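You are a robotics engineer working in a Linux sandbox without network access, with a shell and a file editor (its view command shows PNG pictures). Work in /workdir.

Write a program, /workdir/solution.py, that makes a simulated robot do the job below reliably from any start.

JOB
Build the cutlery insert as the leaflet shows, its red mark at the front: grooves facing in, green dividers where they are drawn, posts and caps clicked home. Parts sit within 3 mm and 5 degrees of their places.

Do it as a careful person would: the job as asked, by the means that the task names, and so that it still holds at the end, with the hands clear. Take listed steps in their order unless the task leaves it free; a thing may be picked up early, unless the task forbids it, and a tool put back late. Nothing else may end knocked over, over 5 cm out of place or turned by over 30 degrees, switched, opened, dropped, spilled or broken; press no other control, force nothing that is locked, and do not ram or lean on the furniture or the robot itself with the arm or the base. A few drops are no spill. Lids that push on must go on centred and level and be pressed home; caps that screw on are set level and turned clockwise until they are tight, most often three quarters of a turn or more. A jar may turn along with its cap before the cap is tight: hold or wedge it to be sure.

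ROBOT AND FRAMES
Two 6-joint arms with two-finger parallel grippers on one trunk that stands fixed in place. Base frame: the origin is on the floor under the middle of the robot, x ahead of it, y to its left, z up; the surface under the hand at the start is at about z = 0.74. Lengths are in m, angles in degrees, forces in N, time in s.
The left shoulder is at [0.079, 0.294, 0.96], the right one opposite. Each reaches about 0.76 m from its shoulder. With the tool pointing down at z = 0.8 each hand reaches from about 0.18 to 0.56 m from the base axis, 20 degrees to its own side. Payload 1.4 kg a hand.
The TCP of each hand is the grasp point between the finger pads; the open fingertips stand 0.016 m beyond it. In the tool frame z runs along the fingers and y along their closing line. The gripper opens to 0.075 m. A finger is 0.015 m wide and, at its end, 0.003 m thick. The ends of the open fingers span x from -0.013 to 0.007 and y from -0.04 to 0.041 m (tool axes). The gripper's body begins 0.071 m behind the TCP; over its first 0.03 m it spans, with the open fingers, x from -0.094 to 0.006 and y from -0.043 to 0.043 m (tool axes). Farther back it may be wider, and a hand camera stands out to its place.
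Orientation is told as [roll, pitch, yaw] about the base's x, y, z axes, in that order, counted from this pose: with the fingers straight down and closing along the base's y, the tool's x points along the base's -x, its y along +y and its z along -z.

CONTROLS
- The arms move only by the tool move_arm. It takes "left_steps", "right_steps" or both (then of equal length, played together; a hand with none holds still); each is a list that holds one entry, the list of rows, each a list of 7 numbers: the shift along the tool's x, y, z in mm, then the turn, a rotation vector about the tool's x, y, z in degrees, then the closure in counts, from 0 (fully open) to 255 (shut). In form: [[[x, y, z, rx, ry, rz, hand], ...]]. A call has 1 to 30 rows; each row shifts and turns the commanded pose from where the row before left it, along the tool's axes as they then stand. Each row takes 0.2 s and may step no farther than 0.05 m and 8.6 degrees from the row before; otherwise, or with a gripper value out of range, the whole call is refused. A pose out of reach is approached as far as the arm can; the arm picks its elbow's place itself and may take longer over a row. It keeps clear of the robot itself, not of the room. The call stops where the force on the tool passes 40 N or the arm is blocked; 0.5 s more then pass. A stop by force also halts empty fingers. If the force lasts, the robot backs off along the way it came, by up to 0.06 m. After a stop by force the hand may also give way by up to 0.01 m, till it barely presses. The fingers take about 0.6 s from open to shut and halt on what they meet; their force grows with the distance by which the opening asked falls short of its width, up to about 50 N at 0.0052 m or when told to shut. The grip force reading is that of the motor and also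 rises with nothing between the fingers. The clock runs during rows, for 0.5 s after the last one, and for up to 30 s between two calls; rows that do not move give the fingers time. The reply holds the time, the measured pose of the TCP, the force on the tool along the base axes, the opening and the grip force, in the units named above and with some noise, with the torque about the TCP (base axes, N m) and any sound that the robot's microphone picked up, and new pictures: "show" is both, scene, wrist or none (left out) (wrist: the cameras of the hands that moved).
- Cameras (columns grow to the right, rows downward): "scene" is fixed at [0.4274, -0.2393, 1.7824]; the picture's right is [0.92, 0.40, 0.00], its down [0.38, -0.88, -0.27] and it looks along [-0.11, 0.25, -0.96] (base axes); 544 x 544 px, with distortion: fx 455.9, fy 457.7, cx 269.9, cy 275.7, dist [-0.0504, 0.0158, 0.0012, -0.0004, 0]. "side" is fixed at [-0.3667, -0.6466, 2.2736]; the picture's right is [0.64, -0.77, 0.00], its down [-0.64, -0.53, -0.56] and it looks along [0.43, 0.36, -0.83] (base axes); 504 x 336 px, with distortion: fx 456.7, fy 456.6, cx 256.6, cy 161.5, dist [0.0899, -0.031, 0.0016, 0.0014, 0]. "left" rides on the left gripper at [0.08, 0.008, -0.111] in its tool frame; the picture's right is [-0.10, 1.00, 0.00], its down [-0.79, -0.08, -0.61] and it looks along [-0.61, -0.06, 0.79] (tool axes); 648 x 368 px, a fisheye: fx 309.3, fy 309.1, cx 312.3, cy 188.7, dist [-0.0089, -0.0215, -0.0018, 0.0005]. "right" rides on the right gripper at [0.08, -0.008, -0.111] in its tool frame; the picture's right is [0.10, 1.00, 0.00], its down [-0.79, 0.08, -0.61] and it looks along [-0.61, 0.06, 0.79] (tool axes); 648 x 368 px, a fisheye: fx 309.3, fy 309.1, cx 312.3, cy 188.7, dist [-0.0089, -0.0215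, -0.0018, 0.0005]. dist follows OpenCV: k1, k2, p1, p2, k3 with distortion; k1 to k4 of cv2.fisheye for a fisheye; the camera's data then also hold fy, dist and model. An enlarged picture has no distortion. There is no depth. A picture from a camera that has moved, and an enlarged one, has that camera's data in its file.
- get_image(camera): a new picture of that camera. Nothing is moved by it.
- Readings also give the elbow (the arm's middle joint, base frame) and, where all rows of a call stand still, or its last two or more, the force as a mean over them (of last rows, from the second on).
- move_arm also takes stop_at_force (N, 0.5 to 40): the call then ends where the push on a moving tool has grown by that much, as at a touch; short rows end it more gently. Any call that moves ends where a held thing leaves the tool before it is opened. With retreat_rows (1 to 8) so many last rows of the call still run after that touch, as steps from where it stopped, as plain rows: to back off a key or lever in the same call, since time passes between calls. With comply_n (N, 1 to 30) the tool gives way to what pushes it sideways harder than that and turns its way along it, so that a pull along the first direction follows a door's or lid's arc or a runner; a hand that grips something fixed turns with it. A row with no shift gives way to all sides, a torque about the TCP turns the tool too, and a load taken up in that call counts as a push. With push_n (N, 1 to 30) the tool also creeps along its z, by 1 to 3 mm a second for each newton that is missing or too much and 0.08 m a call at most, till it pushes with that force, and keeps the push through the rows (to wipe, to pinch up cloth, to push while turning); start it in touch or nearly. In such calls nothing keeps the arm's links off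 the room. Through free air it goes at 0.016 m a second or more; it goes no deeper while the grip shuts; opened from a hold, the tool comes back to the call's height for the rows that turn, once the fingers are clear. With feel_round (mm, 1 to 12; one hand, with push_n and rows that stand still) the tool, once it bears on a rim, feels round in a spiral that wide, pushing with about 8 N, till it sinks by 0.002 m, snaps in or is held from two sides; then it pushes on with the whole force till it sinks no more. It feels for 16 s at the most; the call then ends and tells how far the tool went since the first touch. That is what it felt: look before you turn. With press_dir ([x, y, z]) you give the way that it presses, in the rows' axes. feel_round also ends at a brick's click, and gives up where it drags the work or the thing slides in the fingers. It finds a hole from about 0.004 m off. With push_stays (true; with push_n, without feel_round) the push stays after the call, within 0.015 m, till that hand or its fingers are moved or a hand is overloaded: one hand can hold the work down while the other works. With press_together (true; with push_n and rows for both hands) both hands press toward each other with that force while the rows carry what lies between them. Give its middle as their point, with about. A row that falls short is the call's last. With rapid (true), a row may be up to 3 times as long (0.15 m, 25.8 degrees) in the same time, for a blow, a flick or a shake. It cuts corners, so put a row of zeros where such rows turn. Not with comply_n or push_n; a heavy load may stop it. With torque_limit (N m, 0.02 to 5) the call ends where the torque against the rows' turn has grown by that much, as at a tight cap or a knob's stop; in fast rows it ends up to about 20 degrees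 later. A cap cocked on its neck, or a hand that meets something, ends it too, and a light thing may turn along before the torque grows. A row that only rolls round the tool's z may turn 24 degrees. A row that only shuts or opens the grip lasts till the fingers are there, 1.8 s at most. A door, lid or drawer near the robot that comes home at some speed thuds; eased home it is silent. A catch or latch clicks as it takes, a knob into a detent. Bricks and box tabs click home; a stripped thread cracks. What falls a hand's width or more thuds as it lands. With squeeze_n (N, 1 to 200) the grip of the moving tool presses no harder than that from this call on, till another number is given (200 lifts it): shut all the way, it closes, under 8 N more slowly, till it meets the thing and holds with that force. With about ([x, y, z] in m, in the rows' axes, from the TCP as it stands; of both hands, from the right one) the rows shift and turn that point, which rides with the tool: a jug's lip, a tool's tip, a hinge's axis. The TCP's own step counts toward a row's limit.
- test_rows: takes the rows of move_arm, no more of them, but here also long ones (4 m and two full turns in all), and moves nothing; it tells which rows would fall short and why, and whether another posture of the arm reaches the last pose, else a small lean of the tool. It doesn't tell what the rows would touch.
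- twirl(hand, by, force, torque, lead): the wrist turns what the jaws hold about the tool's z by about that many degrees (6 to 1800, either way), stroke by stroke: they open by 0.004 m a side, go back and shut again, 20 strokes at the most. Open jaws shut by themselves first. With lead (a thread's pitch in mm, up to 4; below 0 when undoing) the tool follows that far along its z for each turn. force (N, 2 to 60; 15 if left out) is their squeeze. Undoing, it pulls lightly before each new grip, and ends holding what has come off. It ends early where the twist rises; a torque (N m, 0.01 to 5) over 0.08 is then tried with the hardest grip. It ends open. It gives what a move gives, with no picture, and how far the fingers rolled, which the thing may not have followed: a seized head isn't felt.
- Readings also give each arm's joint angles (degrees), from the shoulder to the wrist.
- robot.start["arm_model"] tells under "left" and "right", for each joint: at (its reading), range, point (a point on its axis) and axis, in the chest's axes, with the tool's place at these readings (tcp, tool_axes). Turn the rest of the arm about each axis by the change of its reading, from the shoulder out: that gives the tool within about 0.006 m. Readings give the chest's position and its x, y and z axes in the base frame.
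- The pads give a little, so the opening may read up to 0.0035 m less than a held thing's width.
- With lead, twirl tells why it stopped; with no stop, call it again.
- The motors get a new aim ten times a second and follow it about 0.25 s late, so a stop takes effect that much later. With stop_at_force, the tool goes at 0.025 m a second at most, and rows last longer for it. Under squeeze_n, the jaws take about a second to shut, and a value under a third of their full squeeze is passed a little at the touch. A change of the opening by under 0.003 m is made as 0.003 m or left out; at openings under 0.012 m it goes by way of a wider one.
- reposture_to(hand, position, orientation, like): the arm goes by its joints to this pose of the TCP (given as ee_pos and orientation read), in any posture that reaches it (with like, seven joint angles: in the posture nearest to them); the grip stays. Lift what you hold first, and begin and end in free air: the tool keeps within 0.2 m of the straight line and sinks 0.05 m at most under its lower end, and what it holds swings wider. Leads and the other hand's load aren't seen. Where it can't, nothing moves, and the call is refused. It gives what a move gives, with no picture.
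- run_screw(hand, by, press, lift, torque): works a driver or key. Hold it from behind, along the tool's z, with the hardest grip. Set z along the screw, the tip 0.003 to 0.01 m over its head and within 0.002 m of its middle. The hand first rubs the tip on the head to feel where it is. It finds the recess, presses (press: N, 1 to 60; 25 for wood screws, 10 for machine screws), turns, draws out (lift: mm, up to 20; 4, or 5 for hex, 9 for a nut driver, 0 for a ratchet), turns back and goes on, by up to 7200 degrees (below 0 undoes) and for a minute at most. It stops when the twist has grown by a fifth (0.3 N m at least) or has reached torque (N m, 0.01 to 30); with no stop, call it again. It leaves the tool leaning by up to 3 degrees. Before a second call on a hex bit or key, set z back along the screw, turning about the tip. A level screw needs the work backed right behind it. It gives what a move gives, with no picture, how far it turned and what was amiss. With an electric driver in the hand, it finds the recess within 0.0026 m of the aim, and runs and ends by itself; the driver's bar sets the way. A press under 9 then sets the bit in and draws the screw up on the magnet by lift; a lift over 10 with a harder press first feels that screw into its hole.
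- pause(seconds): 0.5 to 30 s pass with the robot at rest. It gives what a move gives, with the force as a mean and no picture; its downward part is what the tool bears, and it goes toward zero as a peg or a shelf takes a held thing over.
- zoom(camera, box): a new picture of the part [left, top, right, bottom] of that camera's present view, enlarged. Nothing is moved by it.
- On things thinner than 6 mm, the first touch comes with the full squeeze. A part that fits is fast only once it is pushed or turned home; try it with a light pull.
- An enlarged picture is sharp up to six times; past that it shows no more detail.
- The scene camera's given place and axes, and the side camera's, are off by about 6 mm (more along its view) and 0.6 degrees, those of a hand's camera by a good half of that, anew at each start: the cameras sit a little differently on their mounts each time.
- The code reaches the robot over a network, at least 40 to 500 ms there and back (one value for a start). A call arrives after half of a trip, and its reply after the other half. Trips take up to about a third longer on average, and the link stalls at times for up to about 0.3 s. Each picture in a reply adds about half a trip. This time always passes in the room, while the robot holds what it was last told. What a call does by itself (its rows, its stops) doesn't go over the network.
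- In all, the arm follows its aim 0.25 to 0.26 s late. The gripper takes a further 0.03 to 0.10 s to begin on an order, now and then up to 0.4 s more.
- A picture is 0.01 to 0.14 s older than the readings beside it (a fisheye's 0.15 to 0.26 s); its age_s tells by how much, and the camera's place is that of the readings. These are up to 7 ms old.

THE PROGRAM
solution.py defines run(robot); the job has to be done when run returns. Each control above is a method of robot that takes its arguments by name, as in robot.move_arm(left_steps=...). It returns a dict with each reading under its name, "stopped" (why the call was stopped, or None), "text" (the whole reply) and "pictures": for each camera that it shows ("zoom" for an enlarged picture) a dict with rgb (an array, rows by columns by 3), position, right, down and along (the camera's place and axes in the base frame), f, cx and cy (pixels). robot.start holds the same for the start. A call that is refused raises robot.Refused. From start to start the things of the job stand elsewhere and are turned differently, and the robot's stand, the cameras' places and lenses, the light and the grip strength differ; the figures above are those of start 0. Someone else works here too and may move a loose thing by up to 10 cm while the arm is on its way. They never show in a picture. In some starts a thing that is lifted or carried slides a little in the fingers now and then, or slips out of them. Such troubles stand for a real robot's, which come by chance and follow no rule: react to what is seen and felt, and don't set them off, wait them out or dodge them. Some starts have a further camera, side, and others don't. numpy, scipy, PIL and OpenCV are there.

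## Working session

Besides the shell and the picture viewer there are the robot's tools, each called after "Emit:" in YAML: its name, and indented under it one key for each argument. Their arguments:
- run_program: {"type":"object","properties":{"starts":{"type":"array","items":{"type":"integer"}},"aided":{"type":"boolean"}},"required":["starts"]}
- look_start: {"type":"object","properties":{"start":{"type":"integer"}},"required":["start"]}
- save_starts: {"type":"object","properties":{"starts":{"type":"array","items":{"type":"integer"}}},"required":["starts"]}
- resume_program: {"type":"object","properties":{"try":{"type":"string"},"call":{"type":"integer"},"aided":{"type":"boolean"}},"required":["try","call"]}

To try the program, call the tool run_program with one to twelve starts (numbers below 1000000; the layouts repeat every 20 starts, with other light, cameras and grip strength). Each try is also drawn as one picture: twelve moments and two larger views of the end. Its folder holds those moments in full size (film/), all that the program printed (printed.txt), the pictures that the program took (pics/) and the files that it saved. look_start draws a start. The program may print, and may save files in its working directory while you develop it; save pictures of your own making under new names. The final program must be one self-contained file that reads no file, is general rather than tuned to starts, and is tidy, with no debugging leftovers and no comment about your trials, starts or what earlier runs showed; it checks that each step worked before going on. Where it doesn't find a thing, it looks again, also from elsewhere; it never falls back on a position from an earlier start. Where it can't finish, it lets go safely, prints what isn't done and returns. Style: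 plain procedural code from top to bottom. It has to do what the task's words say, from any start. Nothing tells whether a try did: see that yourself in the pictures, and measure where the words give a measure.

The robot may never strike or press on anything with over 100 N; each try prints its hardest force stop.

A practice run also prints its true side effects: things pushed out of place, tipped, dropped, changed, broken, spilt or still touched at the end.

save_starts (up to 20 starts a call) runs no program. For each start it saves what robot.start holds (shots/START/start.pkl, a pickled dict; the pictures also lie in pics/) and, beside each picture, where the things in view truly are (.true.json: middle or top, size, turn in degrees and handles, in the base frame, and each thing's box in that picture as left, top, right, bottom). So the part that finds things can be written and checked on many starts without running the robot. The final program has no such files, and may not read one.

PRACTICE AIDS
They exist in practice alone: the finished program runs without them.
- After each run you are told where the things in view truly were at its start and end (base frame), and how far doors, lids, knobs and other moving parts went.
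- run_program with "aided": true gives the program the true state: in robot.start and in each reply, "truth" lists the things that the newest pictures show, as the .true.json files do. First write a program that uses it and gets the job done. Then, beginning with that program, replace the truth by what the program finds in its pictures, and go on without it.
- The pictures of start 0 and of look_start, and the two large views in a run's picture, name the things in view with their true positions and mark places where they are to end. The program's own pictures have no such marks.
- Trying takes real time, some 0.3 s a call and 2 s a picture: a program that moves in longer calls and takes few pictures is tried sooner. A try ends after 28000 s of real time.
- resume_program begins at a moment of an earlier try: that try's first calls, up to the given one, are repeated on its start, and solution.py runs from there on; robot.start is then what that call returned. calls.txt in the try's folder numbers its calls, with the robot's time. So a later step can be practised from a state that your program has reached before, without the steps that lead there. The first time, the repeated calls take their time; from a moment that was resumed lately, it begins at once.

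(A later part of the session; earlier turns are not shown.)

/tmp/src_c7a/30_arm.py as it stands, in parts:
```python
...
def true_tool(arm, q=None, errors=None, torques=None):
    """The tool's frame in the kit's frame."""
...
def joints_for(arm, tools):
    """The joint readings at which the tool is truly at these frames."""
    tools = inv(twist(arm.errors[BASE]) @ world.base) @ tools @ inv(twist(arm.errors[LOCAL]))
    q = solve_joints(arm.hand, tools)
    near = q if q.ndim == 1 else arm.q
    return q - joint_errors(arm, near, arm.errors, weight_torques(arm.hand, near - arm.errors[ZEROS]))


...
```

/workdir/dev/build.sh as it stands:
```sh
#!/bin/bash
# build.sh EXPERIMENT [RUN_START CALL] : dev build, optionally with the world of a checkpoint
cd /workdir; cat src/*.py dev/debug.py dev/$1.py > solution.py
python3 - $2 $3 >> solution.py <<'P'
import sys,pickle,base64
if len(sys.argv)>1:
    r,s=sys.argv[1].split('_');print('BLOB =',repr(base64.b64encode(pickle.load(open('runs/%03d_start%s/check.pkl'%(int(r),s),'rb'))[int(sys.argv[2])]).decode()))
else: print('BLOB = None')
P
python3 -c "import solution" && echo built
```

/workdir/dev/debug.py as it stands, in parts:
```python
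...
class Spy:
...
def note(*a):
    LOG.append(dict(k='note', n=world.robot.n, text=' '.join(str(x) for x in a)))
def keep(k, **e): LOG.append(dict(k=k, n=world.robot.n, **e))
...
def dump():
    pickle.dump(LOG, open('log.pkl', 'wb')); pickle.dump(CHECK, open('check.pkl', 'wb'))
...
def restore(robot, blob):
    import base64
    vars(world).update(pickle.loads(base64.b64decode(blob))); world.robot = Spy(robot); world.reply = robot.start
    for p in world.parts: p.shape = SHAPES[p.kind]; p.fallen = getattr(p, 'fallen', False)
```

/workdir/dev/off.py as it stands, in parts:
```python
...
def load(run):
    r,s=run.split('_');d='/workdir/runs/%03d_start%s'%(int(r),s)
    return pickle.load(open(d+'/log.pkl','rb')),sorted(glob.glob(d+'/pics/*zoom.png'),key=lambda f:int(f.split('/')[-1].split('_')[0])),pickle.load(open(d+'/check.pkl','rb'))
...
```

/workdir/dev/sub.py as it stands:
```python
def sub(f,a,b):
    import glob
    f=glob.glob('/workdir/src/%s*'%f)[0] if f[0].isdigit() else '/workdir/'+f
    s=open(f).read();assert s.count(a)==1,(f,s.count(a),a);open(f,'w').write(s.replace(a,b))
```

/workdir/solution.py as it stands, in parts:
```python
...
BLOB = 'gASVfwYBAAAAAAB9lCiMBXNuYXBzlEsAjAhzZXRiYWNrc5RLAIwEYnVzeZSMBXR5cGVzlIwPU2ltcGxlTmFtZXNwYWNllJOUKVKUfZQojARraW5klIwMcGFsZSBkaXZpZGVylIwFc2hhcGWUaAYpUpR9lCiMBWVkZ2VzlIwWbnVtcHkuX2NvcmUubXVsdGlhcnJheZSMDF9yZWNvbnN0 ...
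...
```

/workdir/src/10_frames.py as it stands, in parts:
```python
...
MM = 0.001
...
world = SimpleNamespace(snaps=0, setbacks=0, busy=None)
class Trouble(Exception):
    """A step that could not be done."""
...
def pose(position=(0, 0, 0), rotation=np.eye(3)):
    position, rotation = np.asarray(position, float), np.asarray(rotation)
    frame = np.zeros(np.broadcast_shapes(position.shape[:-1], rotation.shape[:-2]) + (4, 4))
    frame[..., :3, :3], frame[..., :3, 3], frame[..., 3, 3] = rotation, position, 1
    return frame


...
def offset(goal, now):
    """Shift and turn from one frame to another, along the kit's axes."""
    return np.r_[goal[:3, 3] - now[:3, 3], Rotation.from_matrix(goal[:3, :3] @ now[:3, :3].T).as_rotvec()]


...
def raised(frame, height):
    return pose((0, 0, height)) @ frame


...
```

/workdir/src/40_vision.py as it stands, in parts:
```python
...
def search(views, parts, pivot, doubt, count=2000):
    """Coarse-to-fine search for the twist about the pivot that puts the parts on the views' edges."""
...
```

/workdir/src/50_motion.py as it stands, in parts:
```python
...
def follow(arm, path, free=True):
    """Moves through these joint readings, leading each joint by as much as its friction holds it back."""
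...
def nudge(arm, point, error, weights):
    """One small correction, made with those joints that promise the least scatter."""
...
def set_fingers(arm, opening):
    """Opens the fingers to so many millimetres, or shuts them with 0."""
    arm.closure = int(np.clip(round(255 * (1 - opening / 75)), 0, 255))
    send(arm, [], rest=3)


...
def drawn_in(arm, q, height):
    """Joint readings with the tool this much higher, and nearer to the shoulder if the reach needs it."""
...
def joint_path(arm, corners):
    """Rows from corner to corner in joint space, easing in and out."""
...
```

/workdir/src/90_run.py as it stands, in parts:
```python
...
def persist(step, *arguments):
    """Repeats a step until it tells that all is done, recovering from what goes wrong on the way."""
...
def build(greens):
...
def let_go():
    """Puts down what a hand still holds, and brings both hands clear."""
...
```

```bash
cd /workdir && python3 - <<'E'
import pickle,re,numpy as np
np.set_printoptions(precision=1,suppress=True,linewidth=170)
L=pickle.load(open('runs/020_start39/log.pkl','rb'));q0=None
for e in L:
    if 478<=e['n']<=508:
        if e['k']=='note': print(e['n'],e['text'][:120])
        if e['k']=='steer': print(e['n'],e['e'],e['lead'],q-q0,q)
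    if e['k']=='call':
        m=re.search(r'left_joint angles: (\[.*?\])',e['text'])
        if m: q0,q=(q if q0 is not None else 0),np.delete(eval(m.group(1)),2)
E
```

```text
481 [ 0.6  5.6  0.7  0.2 -1.   0.9] [0.9 1.2 1.1 1.4 1.3 0.9] [0.  0.  0.1 0.  0.  0. ] [-23.9   6.   93.2  80.   49.9 -93.4]
482 [ 2.6 -2.4  1.1 -0.3 -1.8 -1.5] [0.9 1.2 1.1 1.5 1.1 0.9] [-0.1  0.   0.   0.   0.   0. ] [-24.    6.   93.2  80.   49.9 -93.4]
483 [-3.5  3.2  0.5 -0.3 -1.1  0.1] [0.9 1.2 1.1 1.5 1.1 0.9] [0. 0. 0. 0. 0. 0.] [-24.    6.   93.2  80.   49.9 -93.4]
484 [-4.6  5.7  0.5 -0.  -0.9  0.6] [0.9 1.2 1.1 1.5 1.2 1. ] [0. 0. 0. 0. 0. 0.] [-24.    6.   93.2  80.   49.9 -93.4]
485 [-4.   3.7  0.1 -0.2 -0.8  0.9] [0.9 1.2 1.1 1.5 1.3 1. ] [0. 0. 0. 0. 0. 0.] [-24.    6.   93.2  80.   49.9 -93.4]
486 [-3.4  1.7 -1.  -0.2 -0.3  0.4] [0.9 1.2 1.1 1.5 1.3 1. ] [0. 0. 0. 0. 0. 0.] [-24.    6.   93.2  80.   49.9 -93.4]
487 [ 0.1 -2.9 -0.1 -0.6 -1.2 -0.4] [0.9 1.3 1.2 1.5 1.2 1. ] [0. 0. 0. 0. 0. 0.] [-24.    6.   93.2  80.   49.9 -93.4]
488 [-3.9  2.  -0.8 -0.4 -0.6  0.7] [0.9 1.3 1.3 1.6 1.1 1. ] [0. 0. 0. 0. 0. 0.] [-24.    6.   93.2  80.   49.9 -93.4]
489 [-5.7  4.7  0.2  0.1 -0.3  1. ] [0.9 1.3 1.3 1.6 1.2 1. ] [ 0.2  0.   0.  -0.1  0.   0. ] [-23.8   6.   93.2  79.9  49.9 -93.4]
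490 [-5.   4.2  0.2  0.2 -0.2  0.8] [0.9 1.3 1.3 1.6 1.3 1. ] [-0.1  0.   0.   0.1  0.   0. ] [-23.9   6.   93.2  80.   49.9 -93.4]
491 [ 0.1 -1.1  2.3 -0.3 -1.6 -0.8] [0.9 1.4 1.2 1.4 1.2 1. ] [0. 0. 0. 0. 0. 0.] [-23.9   6.   93.2  80.   49.9 -93.4]
492 [-4.1  4.5  2.2 -0.1 -1.3  0.6] [0.9 1.6 1.2 1.4 1.1 1. ] [0. 0. 0. 0. 0. 0.] [-23.9   6.   93.2  80.   49.9 -93.4]
494 [-3.6  4.4  2.3 -0.1 -1.2  0.6] [0.9 1.7 1.2 1.4 1.2 1. ] [0. 0. 0. 0. 0. 0.] [-23.9   6.   93.2  80.   49.9 -93.4]
495 [-2.7  3.7  2.1 -0.1 -1.2  0.4] [0.9 1.8 1.2 1.4 1.3 1. ] [0. 0. 0. 0. 0. 0.] [-23.9   6.   93.2  80.   49.9 -93.4]
496 [-7.4  1.9 -1.5 -0.3  0.4  1. ] [0.9 1.8 1.  1.4 1.2 1. ] [ 0.   0.   0.   0.  -0.1  0. ] [-23.9   6.   93.2  80.   49.8 -93.4]
497 [ 4.7  5.4  2.1  0.3 -2.2 -0.5] [0.9 1.9 1.  1.1 1.2 1. ] [0. 0. 0. 0. 0. 0.] [-23.9   6.   93.2  80.   49.8 -93.4]
498 [-2.3  7.8  0.7  0.1 -1.1  0.5] [0.9 1.9 1.1 1.2 1.  1. ] [ 0.  -0.1  0.   0.   0.   0. ] [-23.9   5.9  93.2  80.   49.8 -93.4]
499 [-6.4  4.6  0.5 -0.3 -0.2  1.3] [0.9 1.9 1.2 1.  1.1 1. ] [0. 0. 0. 0. 0. 0.] [-23.9   5.9  93.2  80.   49.8 -93.4]
500 [-4.   4.5  1.5  0.2  0.1 -0.2] [0.9 1.9 1.2 1.  1.1 0.9] [0. 0. 0. 0. 0. 0.] [-23.9   5.9  93.2  80.   49.8 -93.4]
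501 [ 1.2 -0.7  2.4 -0.4 -1.4 -0.5] [0.9 1.9 1.1 0.8 1.  0.9] [0. 0. 0. 0. 0. 0.] [-23.9   5.9  93.2  80.   49.8 -93.4]
502 [-5.5  3.8  0.2 -0.7 -0.8  0.8] [0.9 1.9 1.1 0.8 1.  0.9] [0. 0. 0. 0. 0. 0.] [-23.9   5.9  93.2  80.   49.8 -93.4]
503 [-7.  10.6 -0.1 -0.1 -0.3  1.8] [0.9 1.9 1.1 0.8 1.  0.9] [0. 0. 0. 0. 0. 0.] [-23.9   5.9  93.2  80.   49.8 -93.4]
504 [-6.7  5.8 -0.9 -0.2  0.1  1.1] [0.9 1.9 1.  0.9 1.  0.9] [0.  0.  0.1 0.  0.  0. ] [-23.9   5.9  93.3  80.   49.8 -93.4]
505 [-4.6  5.2 -0.5  0.   0.3  0.8] [0.9 2.  1.  0.9 1.  0.9] [0. 0. 0. 0. 0. 0.] [-23.9   5.9  93.3  80.   49.8 -93.4]
507 [ 0.5  2.7  1.8 -0.2 -1.1 -0.1] [0.9 2.  0.8 0.9 0.9 0.9] [0. 0. 0. 0. 0. 0.] [-23.9   5.9  93.3  80.   49.8 -93.4]
508 [-2.8  3.1  0.8 -0.5 -1.1  0.3] [0.9 2.  0.7 1.  0.9 0.9] [0. 0. 0. 0. 0. 0.] [-23.9   5.9  93.3  80.   49.8 -93.4]
```

```bash
cd /workdir && python3 - <<'E'
import pickle,re,numpy as np
np.set_printoptions(precision=1,suppress=True,linewidth=170)
L=pickle.load(open('runs/020_start39/log.pkl','rb'));q0=q=np.zeros(6)
for e in L:
    if 440<=e['n']<=492:
        if e['k']=='note' and e['text'][:5]=='carry': print(e['n'],e['text'][:120])
        if e['k']=='steer' and e['n']>480: print(e['n'],e['e'],q-q0,q,f)
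    if e['k']=='call':
        m=re.search(r'right_joint angles: (\[.*?\])',e['text'])
        if m: q0,q=q,np.delete(eval(m.group(1)),2);f=re.search(r'right_contact_force: (\[.*?\])',e['text']).group(1)
E
```

```text
464 carry pale divider right 3.5 lean 0 w 10.0 grip [-74.67   0.    42.84] [  0. -40.   0.] to [ 0. 69.]
481 [ 0.6  5.6  0.7  0.2 -1.   0.9] [ 0.4  0.4  1.4 -2.   0.2  0.5] [ 54.9  52.2  60.2  43.4 120.8  46.6] [1.1, 0.8, 0.3]
482 [ 2.6 -2.4  1.1 -0.3 -1.8 -1.5] [-0.3  0.1 -0.1 -0.3 -1.  -0.4] [ 54.6  52.3  60.1  43.1 119.8  46.2] [-0.2, 0.7, -1.7]
483 [-3.5  3.2  0.5 -0.3 -1.1  0.1] [-0.3 -0.1  0.  -0.2  0.5  0.1] [ 54.3  52.2  60.1  42.9 120.3  46.3] [0.7, 1.4, -0.1]
484 [-4.6  5.7  0.5 -0.  -0.9  0.6] [0.3 0.1 0.  0.1 0.3 0. ] [ 54.6  52.3  60.1  43.  120.6  46.3] [-1.6, -2.6, -1.1]
485 [-4.   3.7  0.1 -0.2 -0.8  0.9] [ 0.1  0.  -0.1  0.   0.   0.2] [ 54.7  52.3  60.   43.  120.6  46.5] [-2.7, -2.8, 0.6]
486 [-3.4  1.7 -1.  -0.2 -0.3  0.4] [ 0.2  0.  -0.2  0.   0.3 -0.1] [ 54.9  52.3  59.8  43.  120.9  46.4] [-1.3, -1.9, -1.5]
487 [ 0.1 -2.9 -0.1 -0.6 -1.2 -0.4] [-0.3  0.   0.   0.  -0.8  0.1] [ 54.6  52.3  59.8  43.  120.1  46.5] [-0.3, -1.8, -1.1]
488 [-3.9  2.  -0.8 -0.4 -0.6  0.7] [-0.1  0.   0.   0.   0.5  0. ] [ 54.5  52.3  59.8  43.  120.6  46.5] [1.2, 0.8, -1.5]
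489 [-5.7  4.7  0.2  0.1 -0.3  1. ] [ 0.3  0.2  0.   0.   0.5 -0.1] [ 54.8  52.5  59.8  43.  121.1  46.4] [-0.9, -2.2, -0.2]
490 [-5.   4.2  0.2  0.2 -0.2  0.8] [ 0.1  0.1 -0.1  0.1  0.1  0. ] [ 54.9  52.6  59.7  43.1 121.2  46.4] [-1.1, -2.0, -0.1]
491 [ 0.1 -1.1  2.3 -0.3 -1.6 -0.8] [-0.3 -0.2  0.6 -0.4 -1.2 -0.1] [ 54.6  52.4  60.3  42.7 120.   46.3] [3.3, 6.4, -0.9]
492 [-4.1  4.5  2.2 -0.1 -1.3  0.6] [-0.3  0.1  0.1  0.1  0.4  0.1] [ 54.3  52.5  60.4  42.8 120.4  46.4] [0.8, 3.0, -1.1]
```

```bash
cd /workdir && python3 - <<'E'
import sys;sys.path.insert(0,'dev')
from sub import sub
sub('50','''    """Brings a frame that rides on the tool to its goal, until no weighted error is over one."""
    for attempt in range(tries):
        error = offset(goal, true_tool(arm) @ held)
        keep('steer', e=weights @ error, lead=arm.lead[1] - arm.lead[0])
        if abs(weights @ error).max() < 1 + 0.05 * attempt:
            break
        nudge(arm, held[:3, 3], error, weights)
    return attempt == 0
''','''    """Brings a frame that rides on the tool to its goal, until no weighted error is over one or something is in
    the way. Tells whether it was there already."""
    worst = []
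    for attempt in range(tries):
        error = offset(goal, true_tool(arm) @ held)
        keep('steer', e=weights @ error, lead=arm.lead[1] - arm.lead[0])
        worst.append(abs(weights @ error).max())
        if worst[-1] < 1 + 0.05 * attempt or attempt > 1 and min(worst[-3:]) > max(4, 0.9 * max(worst[-3:])):
            break
        nudge(arm, held[:3, 3], error, weights)
    return attempt == 0
''')
E
cat > dev/x10.py <<'E'
# the real run, with drops put in
_put = put
DROPPED = {}
def put(part, carry):
    rnd = world.rnd; k = part.kind[-4:] if 'wall' in part.kind else part.kind
    n = DROPPED[k] = DROPPED.get(k, 0) + 1
    if n == world.when[k]:
        arm = carry.arm
        goal = raised(carry.mouth, 0.02) @ inv(arm.held)
        way = (goal - true_tool(arm))[:3, 3] * (1, 1, 0); share = rnd.choice([0, .05, .12, .25, .6])
        up = rnd.uniform(0.0, .03) if share == 0 else rnd.uniform(.03, .05)
        with suppress(Trouble):
            follow(arm, joint_path(arm, [arm.q, drawn_in(arm, arm.q, up)]))
            if share: follow(arm, joint_path(arm, [arm.q, arm.q + share * (drawn_in(arm, joints_for(arm, goal), .02) - arm.q)]))
        note('! DROP', part.kind, share, (part.pose[:3, 3] / MM).round())
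        set_fingers(arm, carry.width + 3); set_fingers(arm, 0)
        raise Trouble('dropped')
    _put(part, carry)
_run = run
def run(robot):
    try:
        if BLOB:
            restore(robot, BLOB); world.when = dict.fromkeys(world.when, 0); persist(gather_caps); build(world.greens); let_go()
        else:
            world.rnd = rnd = np.random.default_rng(int(robot.start['left_ee_pos'][0] * 1e4) + int(robot.start['right_ee_pos'][1] * 1e4) + 9000)
            world.when = {k: rnd.integers(1, n + 1) for k, n in (('post', 4), ('wall', 4), ('pale divider', 3), ('green divider', 5), ('cap', 6))}
            _run(Spy(robot))
    except Trouble as t:
        note('TROUBLE', t); print(t)
    finally:
        dump()
_survey = survey
def survey():
    world.greens = _survey(); return world.greens
E
dev/build.sh x10
```

```text
built
```

Emit:
run_program:
  starts: [1]

```text
start 1: the program ran to its end; ended at 1941 s after 1023 calls; force stops 0; side effects: none; picture: runs/029_start1/film.png
truly, at the start (base frame, m): long dark wall middle [0.47, 0.362, 0.777], turned 0.0 degrees; short dark wall middle [0.44, 0.28, 0.777], turned 0.0 degrees; long dark wall middle [0.47, 0.321, 0.777], turned 0.0 degrees; short dark wall middle [0.44, 0.239, 0.777], turned 0.0 degrees; pale long divider middle [0.44, -0.28, 0.777], turned 0.0 degrees; pale long divider middle [0.44, -0.321, 0.777], turned 0.0 degrees; pale long divider middle [0.44, -0.362, 0.777], turned 0.0 degrees; green cross divider middle [0.33, -0.212, 0.777], turned -90.0 degrees; green cross divider middle [0.375, -0.212, 0.777], turned -90.0 degrees; green cross divider middle [0.42, -0.212, 0.777], turned -90.0 degrees; green cross divider middle [0.465, -0.212, 0.777], turned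 -90.0 degrees; green cross divider middle [0.51, -0.212, 0.777], turned -90.0 degrees; slotted corner post middle [0.335, 0.192, 0.786], turned -90.0 degrees; black post cap middle [0.616, 0.126, 0.758], turned 135.0 degrees; slotted corner post middle [0.397, 0.192, 0.786], turned -90.0 degrees; black post cap middle [0.61, 0.035, 0.758], turned -90.0 degrees
truly, at the end (base frame, m): long dark wall middle [0.331, 0.0, 0.787], turned -90.0 degrees; short dark wall middle [0.439, 0.138, 0.787], turned -180.0 degrees; long dark wall middle [0.548, 0.0, 0.787], turned 90.0 degrees; short dark wall middle [0.439, -0.138, 0.787], turned 0.0 degrees; pale long divider middle [0.438, 0.069, 0.787], turned 0.0 degrees; pale long divider middle [0.438, 0.0, 0.787], turned 0.0 degrees; pale long divider middle [0.439, -0.069, 0.787], turned 0.0 degrees; green cross divider middle [0.491, -0.035, 0.787], turned -90.0 degrees; green cross divider middle [0.386, 0.103, 0.787], turned -90.0 degrees; green cross divider middle [0.491, 0.104, 0.787], turned -90.0 degrees; green cross divider middle [0.438, 0.035, 0.787], turned 90.0 degrees; green cross divider middle [0.387, -0.104, 0.787], turned -90.0 degrees; slotted corner post middle [0.547, -0.138, 0.786], turned -90.0 degrees; black post cap middle [0.331, -0.138, 0.819], turned 10.0 degrees; slotted corner post middle [0.331, -0.138, 0.786], turned -90.0 degrees; black post cap middle [0.331, 0.138, 0.819], turned 166.0 degrees
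```

```bash
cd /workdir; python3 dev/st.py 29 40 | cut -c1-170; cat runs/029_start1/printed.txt
```

```text
029_start1 calls 1023 nudges 180 p26 p26 p26 p26 c20 c26 c26 c32
     n62 ! DROP cap 0.05 [161. 117. 50.]
     n64 ! trouble dropped
     n72 ! found cap 3 0.87 [161. 117. 6.] [-0.01 -0.01 1. ]
     n83 travel left lacking 0
     n187 ! DROP post 0.25 [-43. 81. 61.]
     n189 ! trouble dropped
     n197 ! found post 3 0.53 [-43. 19. 23.] [-1. 0. 0.]
     n332 long wall left 0.0 w 10.0 to[-65.35.]: the held thing left the tool; th []
     n342 ! found long wall 3 0.64 [ 29. 321. 25.] [ 0. -0.01 1. ]
     n354 ! DROP long wall 0.0 [ 29. 362. 23.]
     n356 ! trouble dropped
     n365 ! found long wall 3 0.59 [ 28. 362. 25.] [0. 0. 1.]
     n403 [848] long wall left 7.5 lean 8 w 10.0 to[108.0.]: shift [ 4.   0.3  4.6 -0.6  2.4  1. ] 0.66
     n476 [970] short wall left 2.7 w 10.0 to[0.-138.]: shift [-0.1 -0.5  0.8 -0.2  4.3  0.6] 0.69
     n628 ! DROP pale divider 0.0 [ 2. -363. 32.]
     n630 ! trouble dropped
     n639 ! found pale divider 3 0.66 [ 2. -362. 24.] [-0. -0. 1.]
     n717 ! DROP green divider 0.12 [ -83. -198. 79.]
     n719 ! trouble dropped
     n726 ! found green divider 3 0.67 [ -83. -215. 25.] [0.01 0. 1. ]
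     n737 travel right lacking 2
     n889 travel left lacking 0
     n907 ! trouble no hand can bring a cap to its place
     n915 ! found cap 3 0.87 [-178. 109. -6.] [-0. 0. 1.]
     n915 ! trouble no hand can bring a cap to its place
     n922 ! found cap 3 0.86 [-178. 40. -6.] [-0. -0. 1.]
     n926 travel right lacking 0
     n939 travel right lacking 0
     n959 ! trouble no hand can bring a cap to its place
     n967 ! found cap 3 0.88 [-178. 109. -6.] [0. 0. 1.]
     n967 ! trouble no hand can bring a cap to its place
     n974 ! found cap 3 0.88 [-178. 109. -6.] [-0. -0. 1.]
     n974 ! trouble no hand can bring a cap to its place
     n981 ! found cap 3 0.88 [-178. 109. -6.] [-0. -0. 1.]
     n996 travel right lacking 0
```

```bash
cd /workdir; wc -l src/*.py
```

```text
   74 src/10_frames.py
  169 src/20_shapes.py
  166 src/30_arm.py
  189 src/40_vision.py
  166 src/50_motion.py
  115 src/60_look.py
  201 src/65_hunt.py
  197 src/70_plan.py
  298 src/80_handle.py
   86 src/85_caps.py
  148 src/90_run.py
 1809 total
```

```bash
cd /workdir; cat src/70_plan.py
```

```text
# ---------------------------------------------------------------- choosing a hand and a grip

DETOUR = 6


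def opening_for(width):
    return min(width + 22, 75)


def grip_set(width, opening, grips, costs):
    """Tool frames in a part's frame that hold it by one width, and how little each is liked."""
    return SimpleNamespace(width=width, opening=opening, grips=grips, costs=costs)


@lru_cache
def usual_grips(kind):
    """The grips from above on a part that stands upright."""
    def grips(width, yaws, offsets, tilts, height, pad):
        yaw, along, tilt = np.array(list(product(yaws, offsets, tilts)), float).T
        tools = tool_frame(np.c_[along, 0 * along, 0 * along + height] * MM, yaw, tilt) @ pose(-np.array(pad) * MM)
        if kind == 'cap':
            tools[:, :3, 3] -= turn('z', yaw)[..., 0] * (8 - tilt[:, None] / 9) * MM
        free = gaps(tools, hand_dots(opening_for(width)), [SHAPES[kind].hull]) > 4 * MM
        costs = (along / 50) ** 2 + ((tilt - 10) / 25) ** 2 + 1.5 * (width > 50)
        return grip_set(width, opening_for(width), tools[free], costs[free])

    length, thickness = np.round(2 * SHAPES[kind].half / MM)
    if kind == 'post':
        return [grips(thickness, range(0, 360, 90), (0,), range(0, 56, 5), 30, (-2, 0, 6))]
    if kind == 'cap':
        return [grips(thickness, range(0, 360, 15), (0,), range(0, 46, 5), 2.5, (7, 0, 16))]
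    offsets = [at for at in (0, -12, 12, -34, 34, -68, 68, -98, 98) if abs(at) < length / 2 - 18]
    sets = [grips(thickness, (0, 180), offsets, range(-20, 41, 5), 38, (-2, 0, 8))]
    if length < 70:
        sets.append(grips(length, (90, 270), (0,), range(0, 46, 5), 42, (-2, 0, 10)))
    return sets


@lru_cache
def rescue_grips(kind):
    """Grips from all sides, for a part that has fallen."""
    def grips(width, turns, long, short):
        def across(half):
            return np.linspace(-1, 1, 3 if half < 20 else 5 if half < 40 else 9) * (half - min(half / 2, 8))

        x, z, tilt = np.array(list(product(across(long), across(short), range(0, 360, 15)))).T
        tools = tool_frame(np.c_[x, 0 * x, z] * MM, 0, tilt) @ pose((MM, 0, -14 * MM))
        pad = np.array([*product((-7, -1, 5), (0,), (15, 13, 11, 8, 4, 0)), (-1, 0, -14)]) * MM
        touching = (abs(tools[:, ::2, :3] @ pad.T + tools[:, ::2, 3:]) < np.array([[long], [short]]) * MM).all(1)
        share = touching[:, :-1].mean(1)
        block = solid(rectangle(-long, long, -width / 2, width / 2), -short, short)
        free = (share > 0.2) & ~touching[:, -1] & (gaps(tools, hand_dots(width + 10), [block]) > 4 * MM)
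        tools = pose((0, 0, 5.2 * MM if kind == 'cap' else 25 * MM), turns[:, None]) @ tools[free]
        costs = 2 + (0.5 + (x[free] / 60) ** 2) / share[free] ** 2
        return grip_set(width, width + 10, tools.reshape(-1, 4, 4), np.tile(costs, len(turns)))

    length, thickness = np.round(2 * SHAPES[kind].half / MM)
    if kind == 'post':
        return [grips(thickness, turn('z', range(0, 360, 90)), 13, 25)]
    if kind == 'cap':
        return [grips(thickness, turn('z', range(0, 360, 30)), 7, 5.2)]
    sets = [grips(thickness, turn('z', (0, 180)), length / 2, 25), grips(50, turn('x', (90, 270)), length / 2, thickness / 2)]
    if length < 70:
        sets.append(grips(length, turn('z', (90, 270)), thickness / 2, 25))
    return sets


def leaned(frame, lean):
    """A frame tipped toward the robot about its own origin."""
    return pose(frame[:3, 3], turn('y', -lean) @ frame[:3, :3])


def strain(arm, tools):
    """How awkward these tool frames are for the arm: nothing, more, or endless where they are out of reach."""
    q = joints_for(arm, tools)
    to_limit = np.minimum(q - LIMITS[0], LIMITS[1] - q).min(-1)
    reached = (joint_room(q) > 0) & (to_limit > 3) & (SIDE[arm.hand] * tools[..., 1, 3] > -0.16)
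    return np.where(reached, (np.maximum(62 - q[..., 2], 0) / 12) ** 2 + np.maximum(8 - to_limit, 0) / 2, np.inf)


def drawn_off(tools, start, distance):
    """Tool frames drawn away from a part at a pose: straight up if it stands, else back along the fingers."""
    return raised(tools, distance) if start[2, 2] > 0.98 else tools @ pose((0, 0, -distance))


def ways_to_hold(part, start, sets):
    """Each hand with those grips by which it can take the part from a pose. Setbacks bring other grips to the fore."""
    ways, random = [], np.random.default_rng(world.setbacks)
    for arm, choice in product(world.arms.values(), sets):
        tools = start @ choice.grips
        costs = choice.costs + np.maximum(strain(arm, tools), strain(arm, drawn_off(tools, start, 0.028)))
        costs += 10 * np.maximum(tools[:, 2, 2] + 0.55, 0) + max(world.setbacks - 1, 0) * random.uniform(0, 3, len(costs))
        some = np.flatnonzero(costs < np.inf)
        some = some[clearance(drawn_off(tools[some], start, 0.003), hand_dots(choice.opening), part) > 2.5 * MM]
        ways += [(arm, grip_set(choice.width, choice.opening, choice.grips[some], costs[some]))] if len(some) else []
    return ways


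def ways_to_take(part):
    arm = holder()
    if arm:
        return [(arm, grip_set(arm.width, min(arm.width + 10, 75), inv(arm.held)[None], np.zeros(1)))]
    return ways_to_hold(part, part.pose, usual_grips(part.kind) + (rescue_grips(part.kind) if part.fallen else []))


def carries(part, ways, place):
    """The ways for one hand to bring the part to a place, the easiest first."""
    options = []
    for (arm, choice), angle, lean in product(ways, place.turns, place.leans):
        end = place.frame @ pose(rotation=turn('z', angle))
        mouth = leaned(raised(end, place.entry), lean)
        release = mouth if lean else raised(end, place.entry / 2 * (choice.width > 50))
        placing = np.maximum(strain(arm, raised(mouth, 0.02) @ choice.grips), strain(arm, release @ choice.grips))
        costs = choice.costs + 1.5 * placing + (3 + lean / 3) * (lean > 0)
        options += [SimpleNamespace(cost=cost, arm=arm, grip=grip, width=choice.width, opening=choice.opening, end=end,
                                    mouth=mouth, release=release, lean=lean, place=place, giver=None)
                    for cost, grip in zip(costs, choice.grips) if cost < np.inf]
    for carry in sorted(options, key=lambda option: option.cost)[:400]:
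        tool = raised(carry.release, 0.003) @ carry.grip
        if clearance(tool[None], hand_dots(opening_for(carry.width)), part)[0] > 2.5 * MM:
            yield carry


def best_carry(part, ways, place):
    return next(carries(part, ways, place), None)


def is_free(place, part):
    """Whether a slot or hole is empty, or a spot on the open has room for the part."""
    distances = [norm(p.pose[:3, 3] - place.frame[:3, 3]) for p in standing_parts()[1:]]
    if place.entry:
        return min(distances) > 0.02
    return min(distances) > 0.05 and clearance(raised(place.frame, 0.02)[None], part.shape.dots, part)[0] > 0.015


def hands_apart(giver, carry):
    """Whether two hands keep clear of each other while one takes a part from the other."""
    taker = inv(giver.grip) @ carry.grip
    back = pose(np.outer((0, 0.03, 0.06), (0, 0, -1)))
    return all(gaps(frames, hand_dots(taking), hand_solids(giving)).min() > 5 * MM for frames, taking, giving in (
        (taker @ back, carry.opening, giver.width), (inv(back) @ taker, carry.width, giver.opening), (taker[None], carry.width, giver.width)))


def meeting_place(part, giver, carry):
    """The cost and the pose at which two hands can best hold the part together, each from its own side."""
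    middle = np.mean([shoulder(arm) for arm in world.arms.values()], axis=0) * (1, 1, 0)
    points = middle + list(product((0.28, 0.36), (-0.05, 0, 0.05), (0.18,)))
    frames = pose(points[:, None], Rotation.random(1500, 0).as_matrix()).reshape(-1, 4, 4) @ pose(-part.shape.middle)
    costs = 0
    for way in (giver, carry):
        tools = frames @ way.grip
        aside = SIDE[way.arm.hand] * (tools[:, 1, :3] @ -np.array(TOOL) + tools[:, 1, 3] - frames[:, 1, 3])
        costs = costs + np.maximum(strain(way.arm, tools), strain(way.arm, tools @ pose((0, 0, -0.06))))
        costs = costs + 2 * (1 + tools[:, 2, :3] @ way.arm.mount[:3, 2]) + np.where(aside > 0.06, 0, np.inf)
    for i in np.argsort(costs)[:10]:
        bodies = [(frames[i] @ way.grip, hand_dots(way.opening)) for way in (giver, carry)] + [(frames[i], part.shape.dots)]
        if min(clearance(frame[None], points, part)[0] for frame, points in bodies) > 0.03:
            return costs[i], frames[i]
    return np.inf, None


def handovers(part, ways, goals):
    """Carries to one of the goals that begin by taking the part from the other hand, each after its cost."""
    givers = [SimpleNamespace(cost=cost, arm=arm, grip=grip, width=choice.width, opening=choice.opening)
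              for arm, choice in ways for cost, grip in zip(choice.costs, choice.grips)]
    anyhow = list(product(world.arms.values(), usual_grips(part.kind)))
    takers = [(carry.cost + onward, carry) for onward, goal in goals[:8] for carry in islice(carries(part, anyhow, goal), 150)]
    pairs = [(giver.cost + cost, giver, carry) for giver in givers for cost, carry in takers if giver.arm is not carry.arm]
    pairs = sorted(Random(0).sample(pairs, min(len(pairs), 3000)), key=first)
    options = []
    for cost, giver, carry in islice((pair for pair in pairs if hands_apart(*pair[1:])), 40):
        meeting, frame = meeting_place(part, giver, carry)
        if meeting < np.inf:
            options.append((cost + meeting, SimpleNamespace(**dict(vars(carry), giver=giver, meeting=frame))))
    return options


def best_route(parts, place, stations=()):
    """The part to take and its first carry on the easiest way to the place, or None.

    The way may lead over a station, or from hand to hand for a part that has fallen or is held awry.
    """
    ways = [(part, ways_to_take(part)) for part in parts]
    routes = [(carry.cost, part, carry) for part, own in ways for carry in [best_carry(part, own, place)] if carry]
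    goals = [(0, place)]
    if min([route[0] for route in routes], default=np.inf) > DETOUR:
        for station in filter(lambda station: is_free(station, parts[0]), stations):
            second = best_carry(parts[0], ways_to_hold(parts[0], station.frame, usual_grips(parts[0].kind)), place)
            goals += [(second.cost + DETOUR, station)] if second else []
        routes += [(carry.cost + onward, part, carry) for (part, own), (onward, station) in product(ways, goals[1:])
                   for carry in [best_carry(part, own, station)] if carry]
    for part, own in ways:
        if not routes and (part.fallen or holder()):
            routes += [(cost, part, carry) for cost, carry in handovers(part, own, sorted(goals, key=first))]
    return min(routes, key=first)[1:] if routes else None
```

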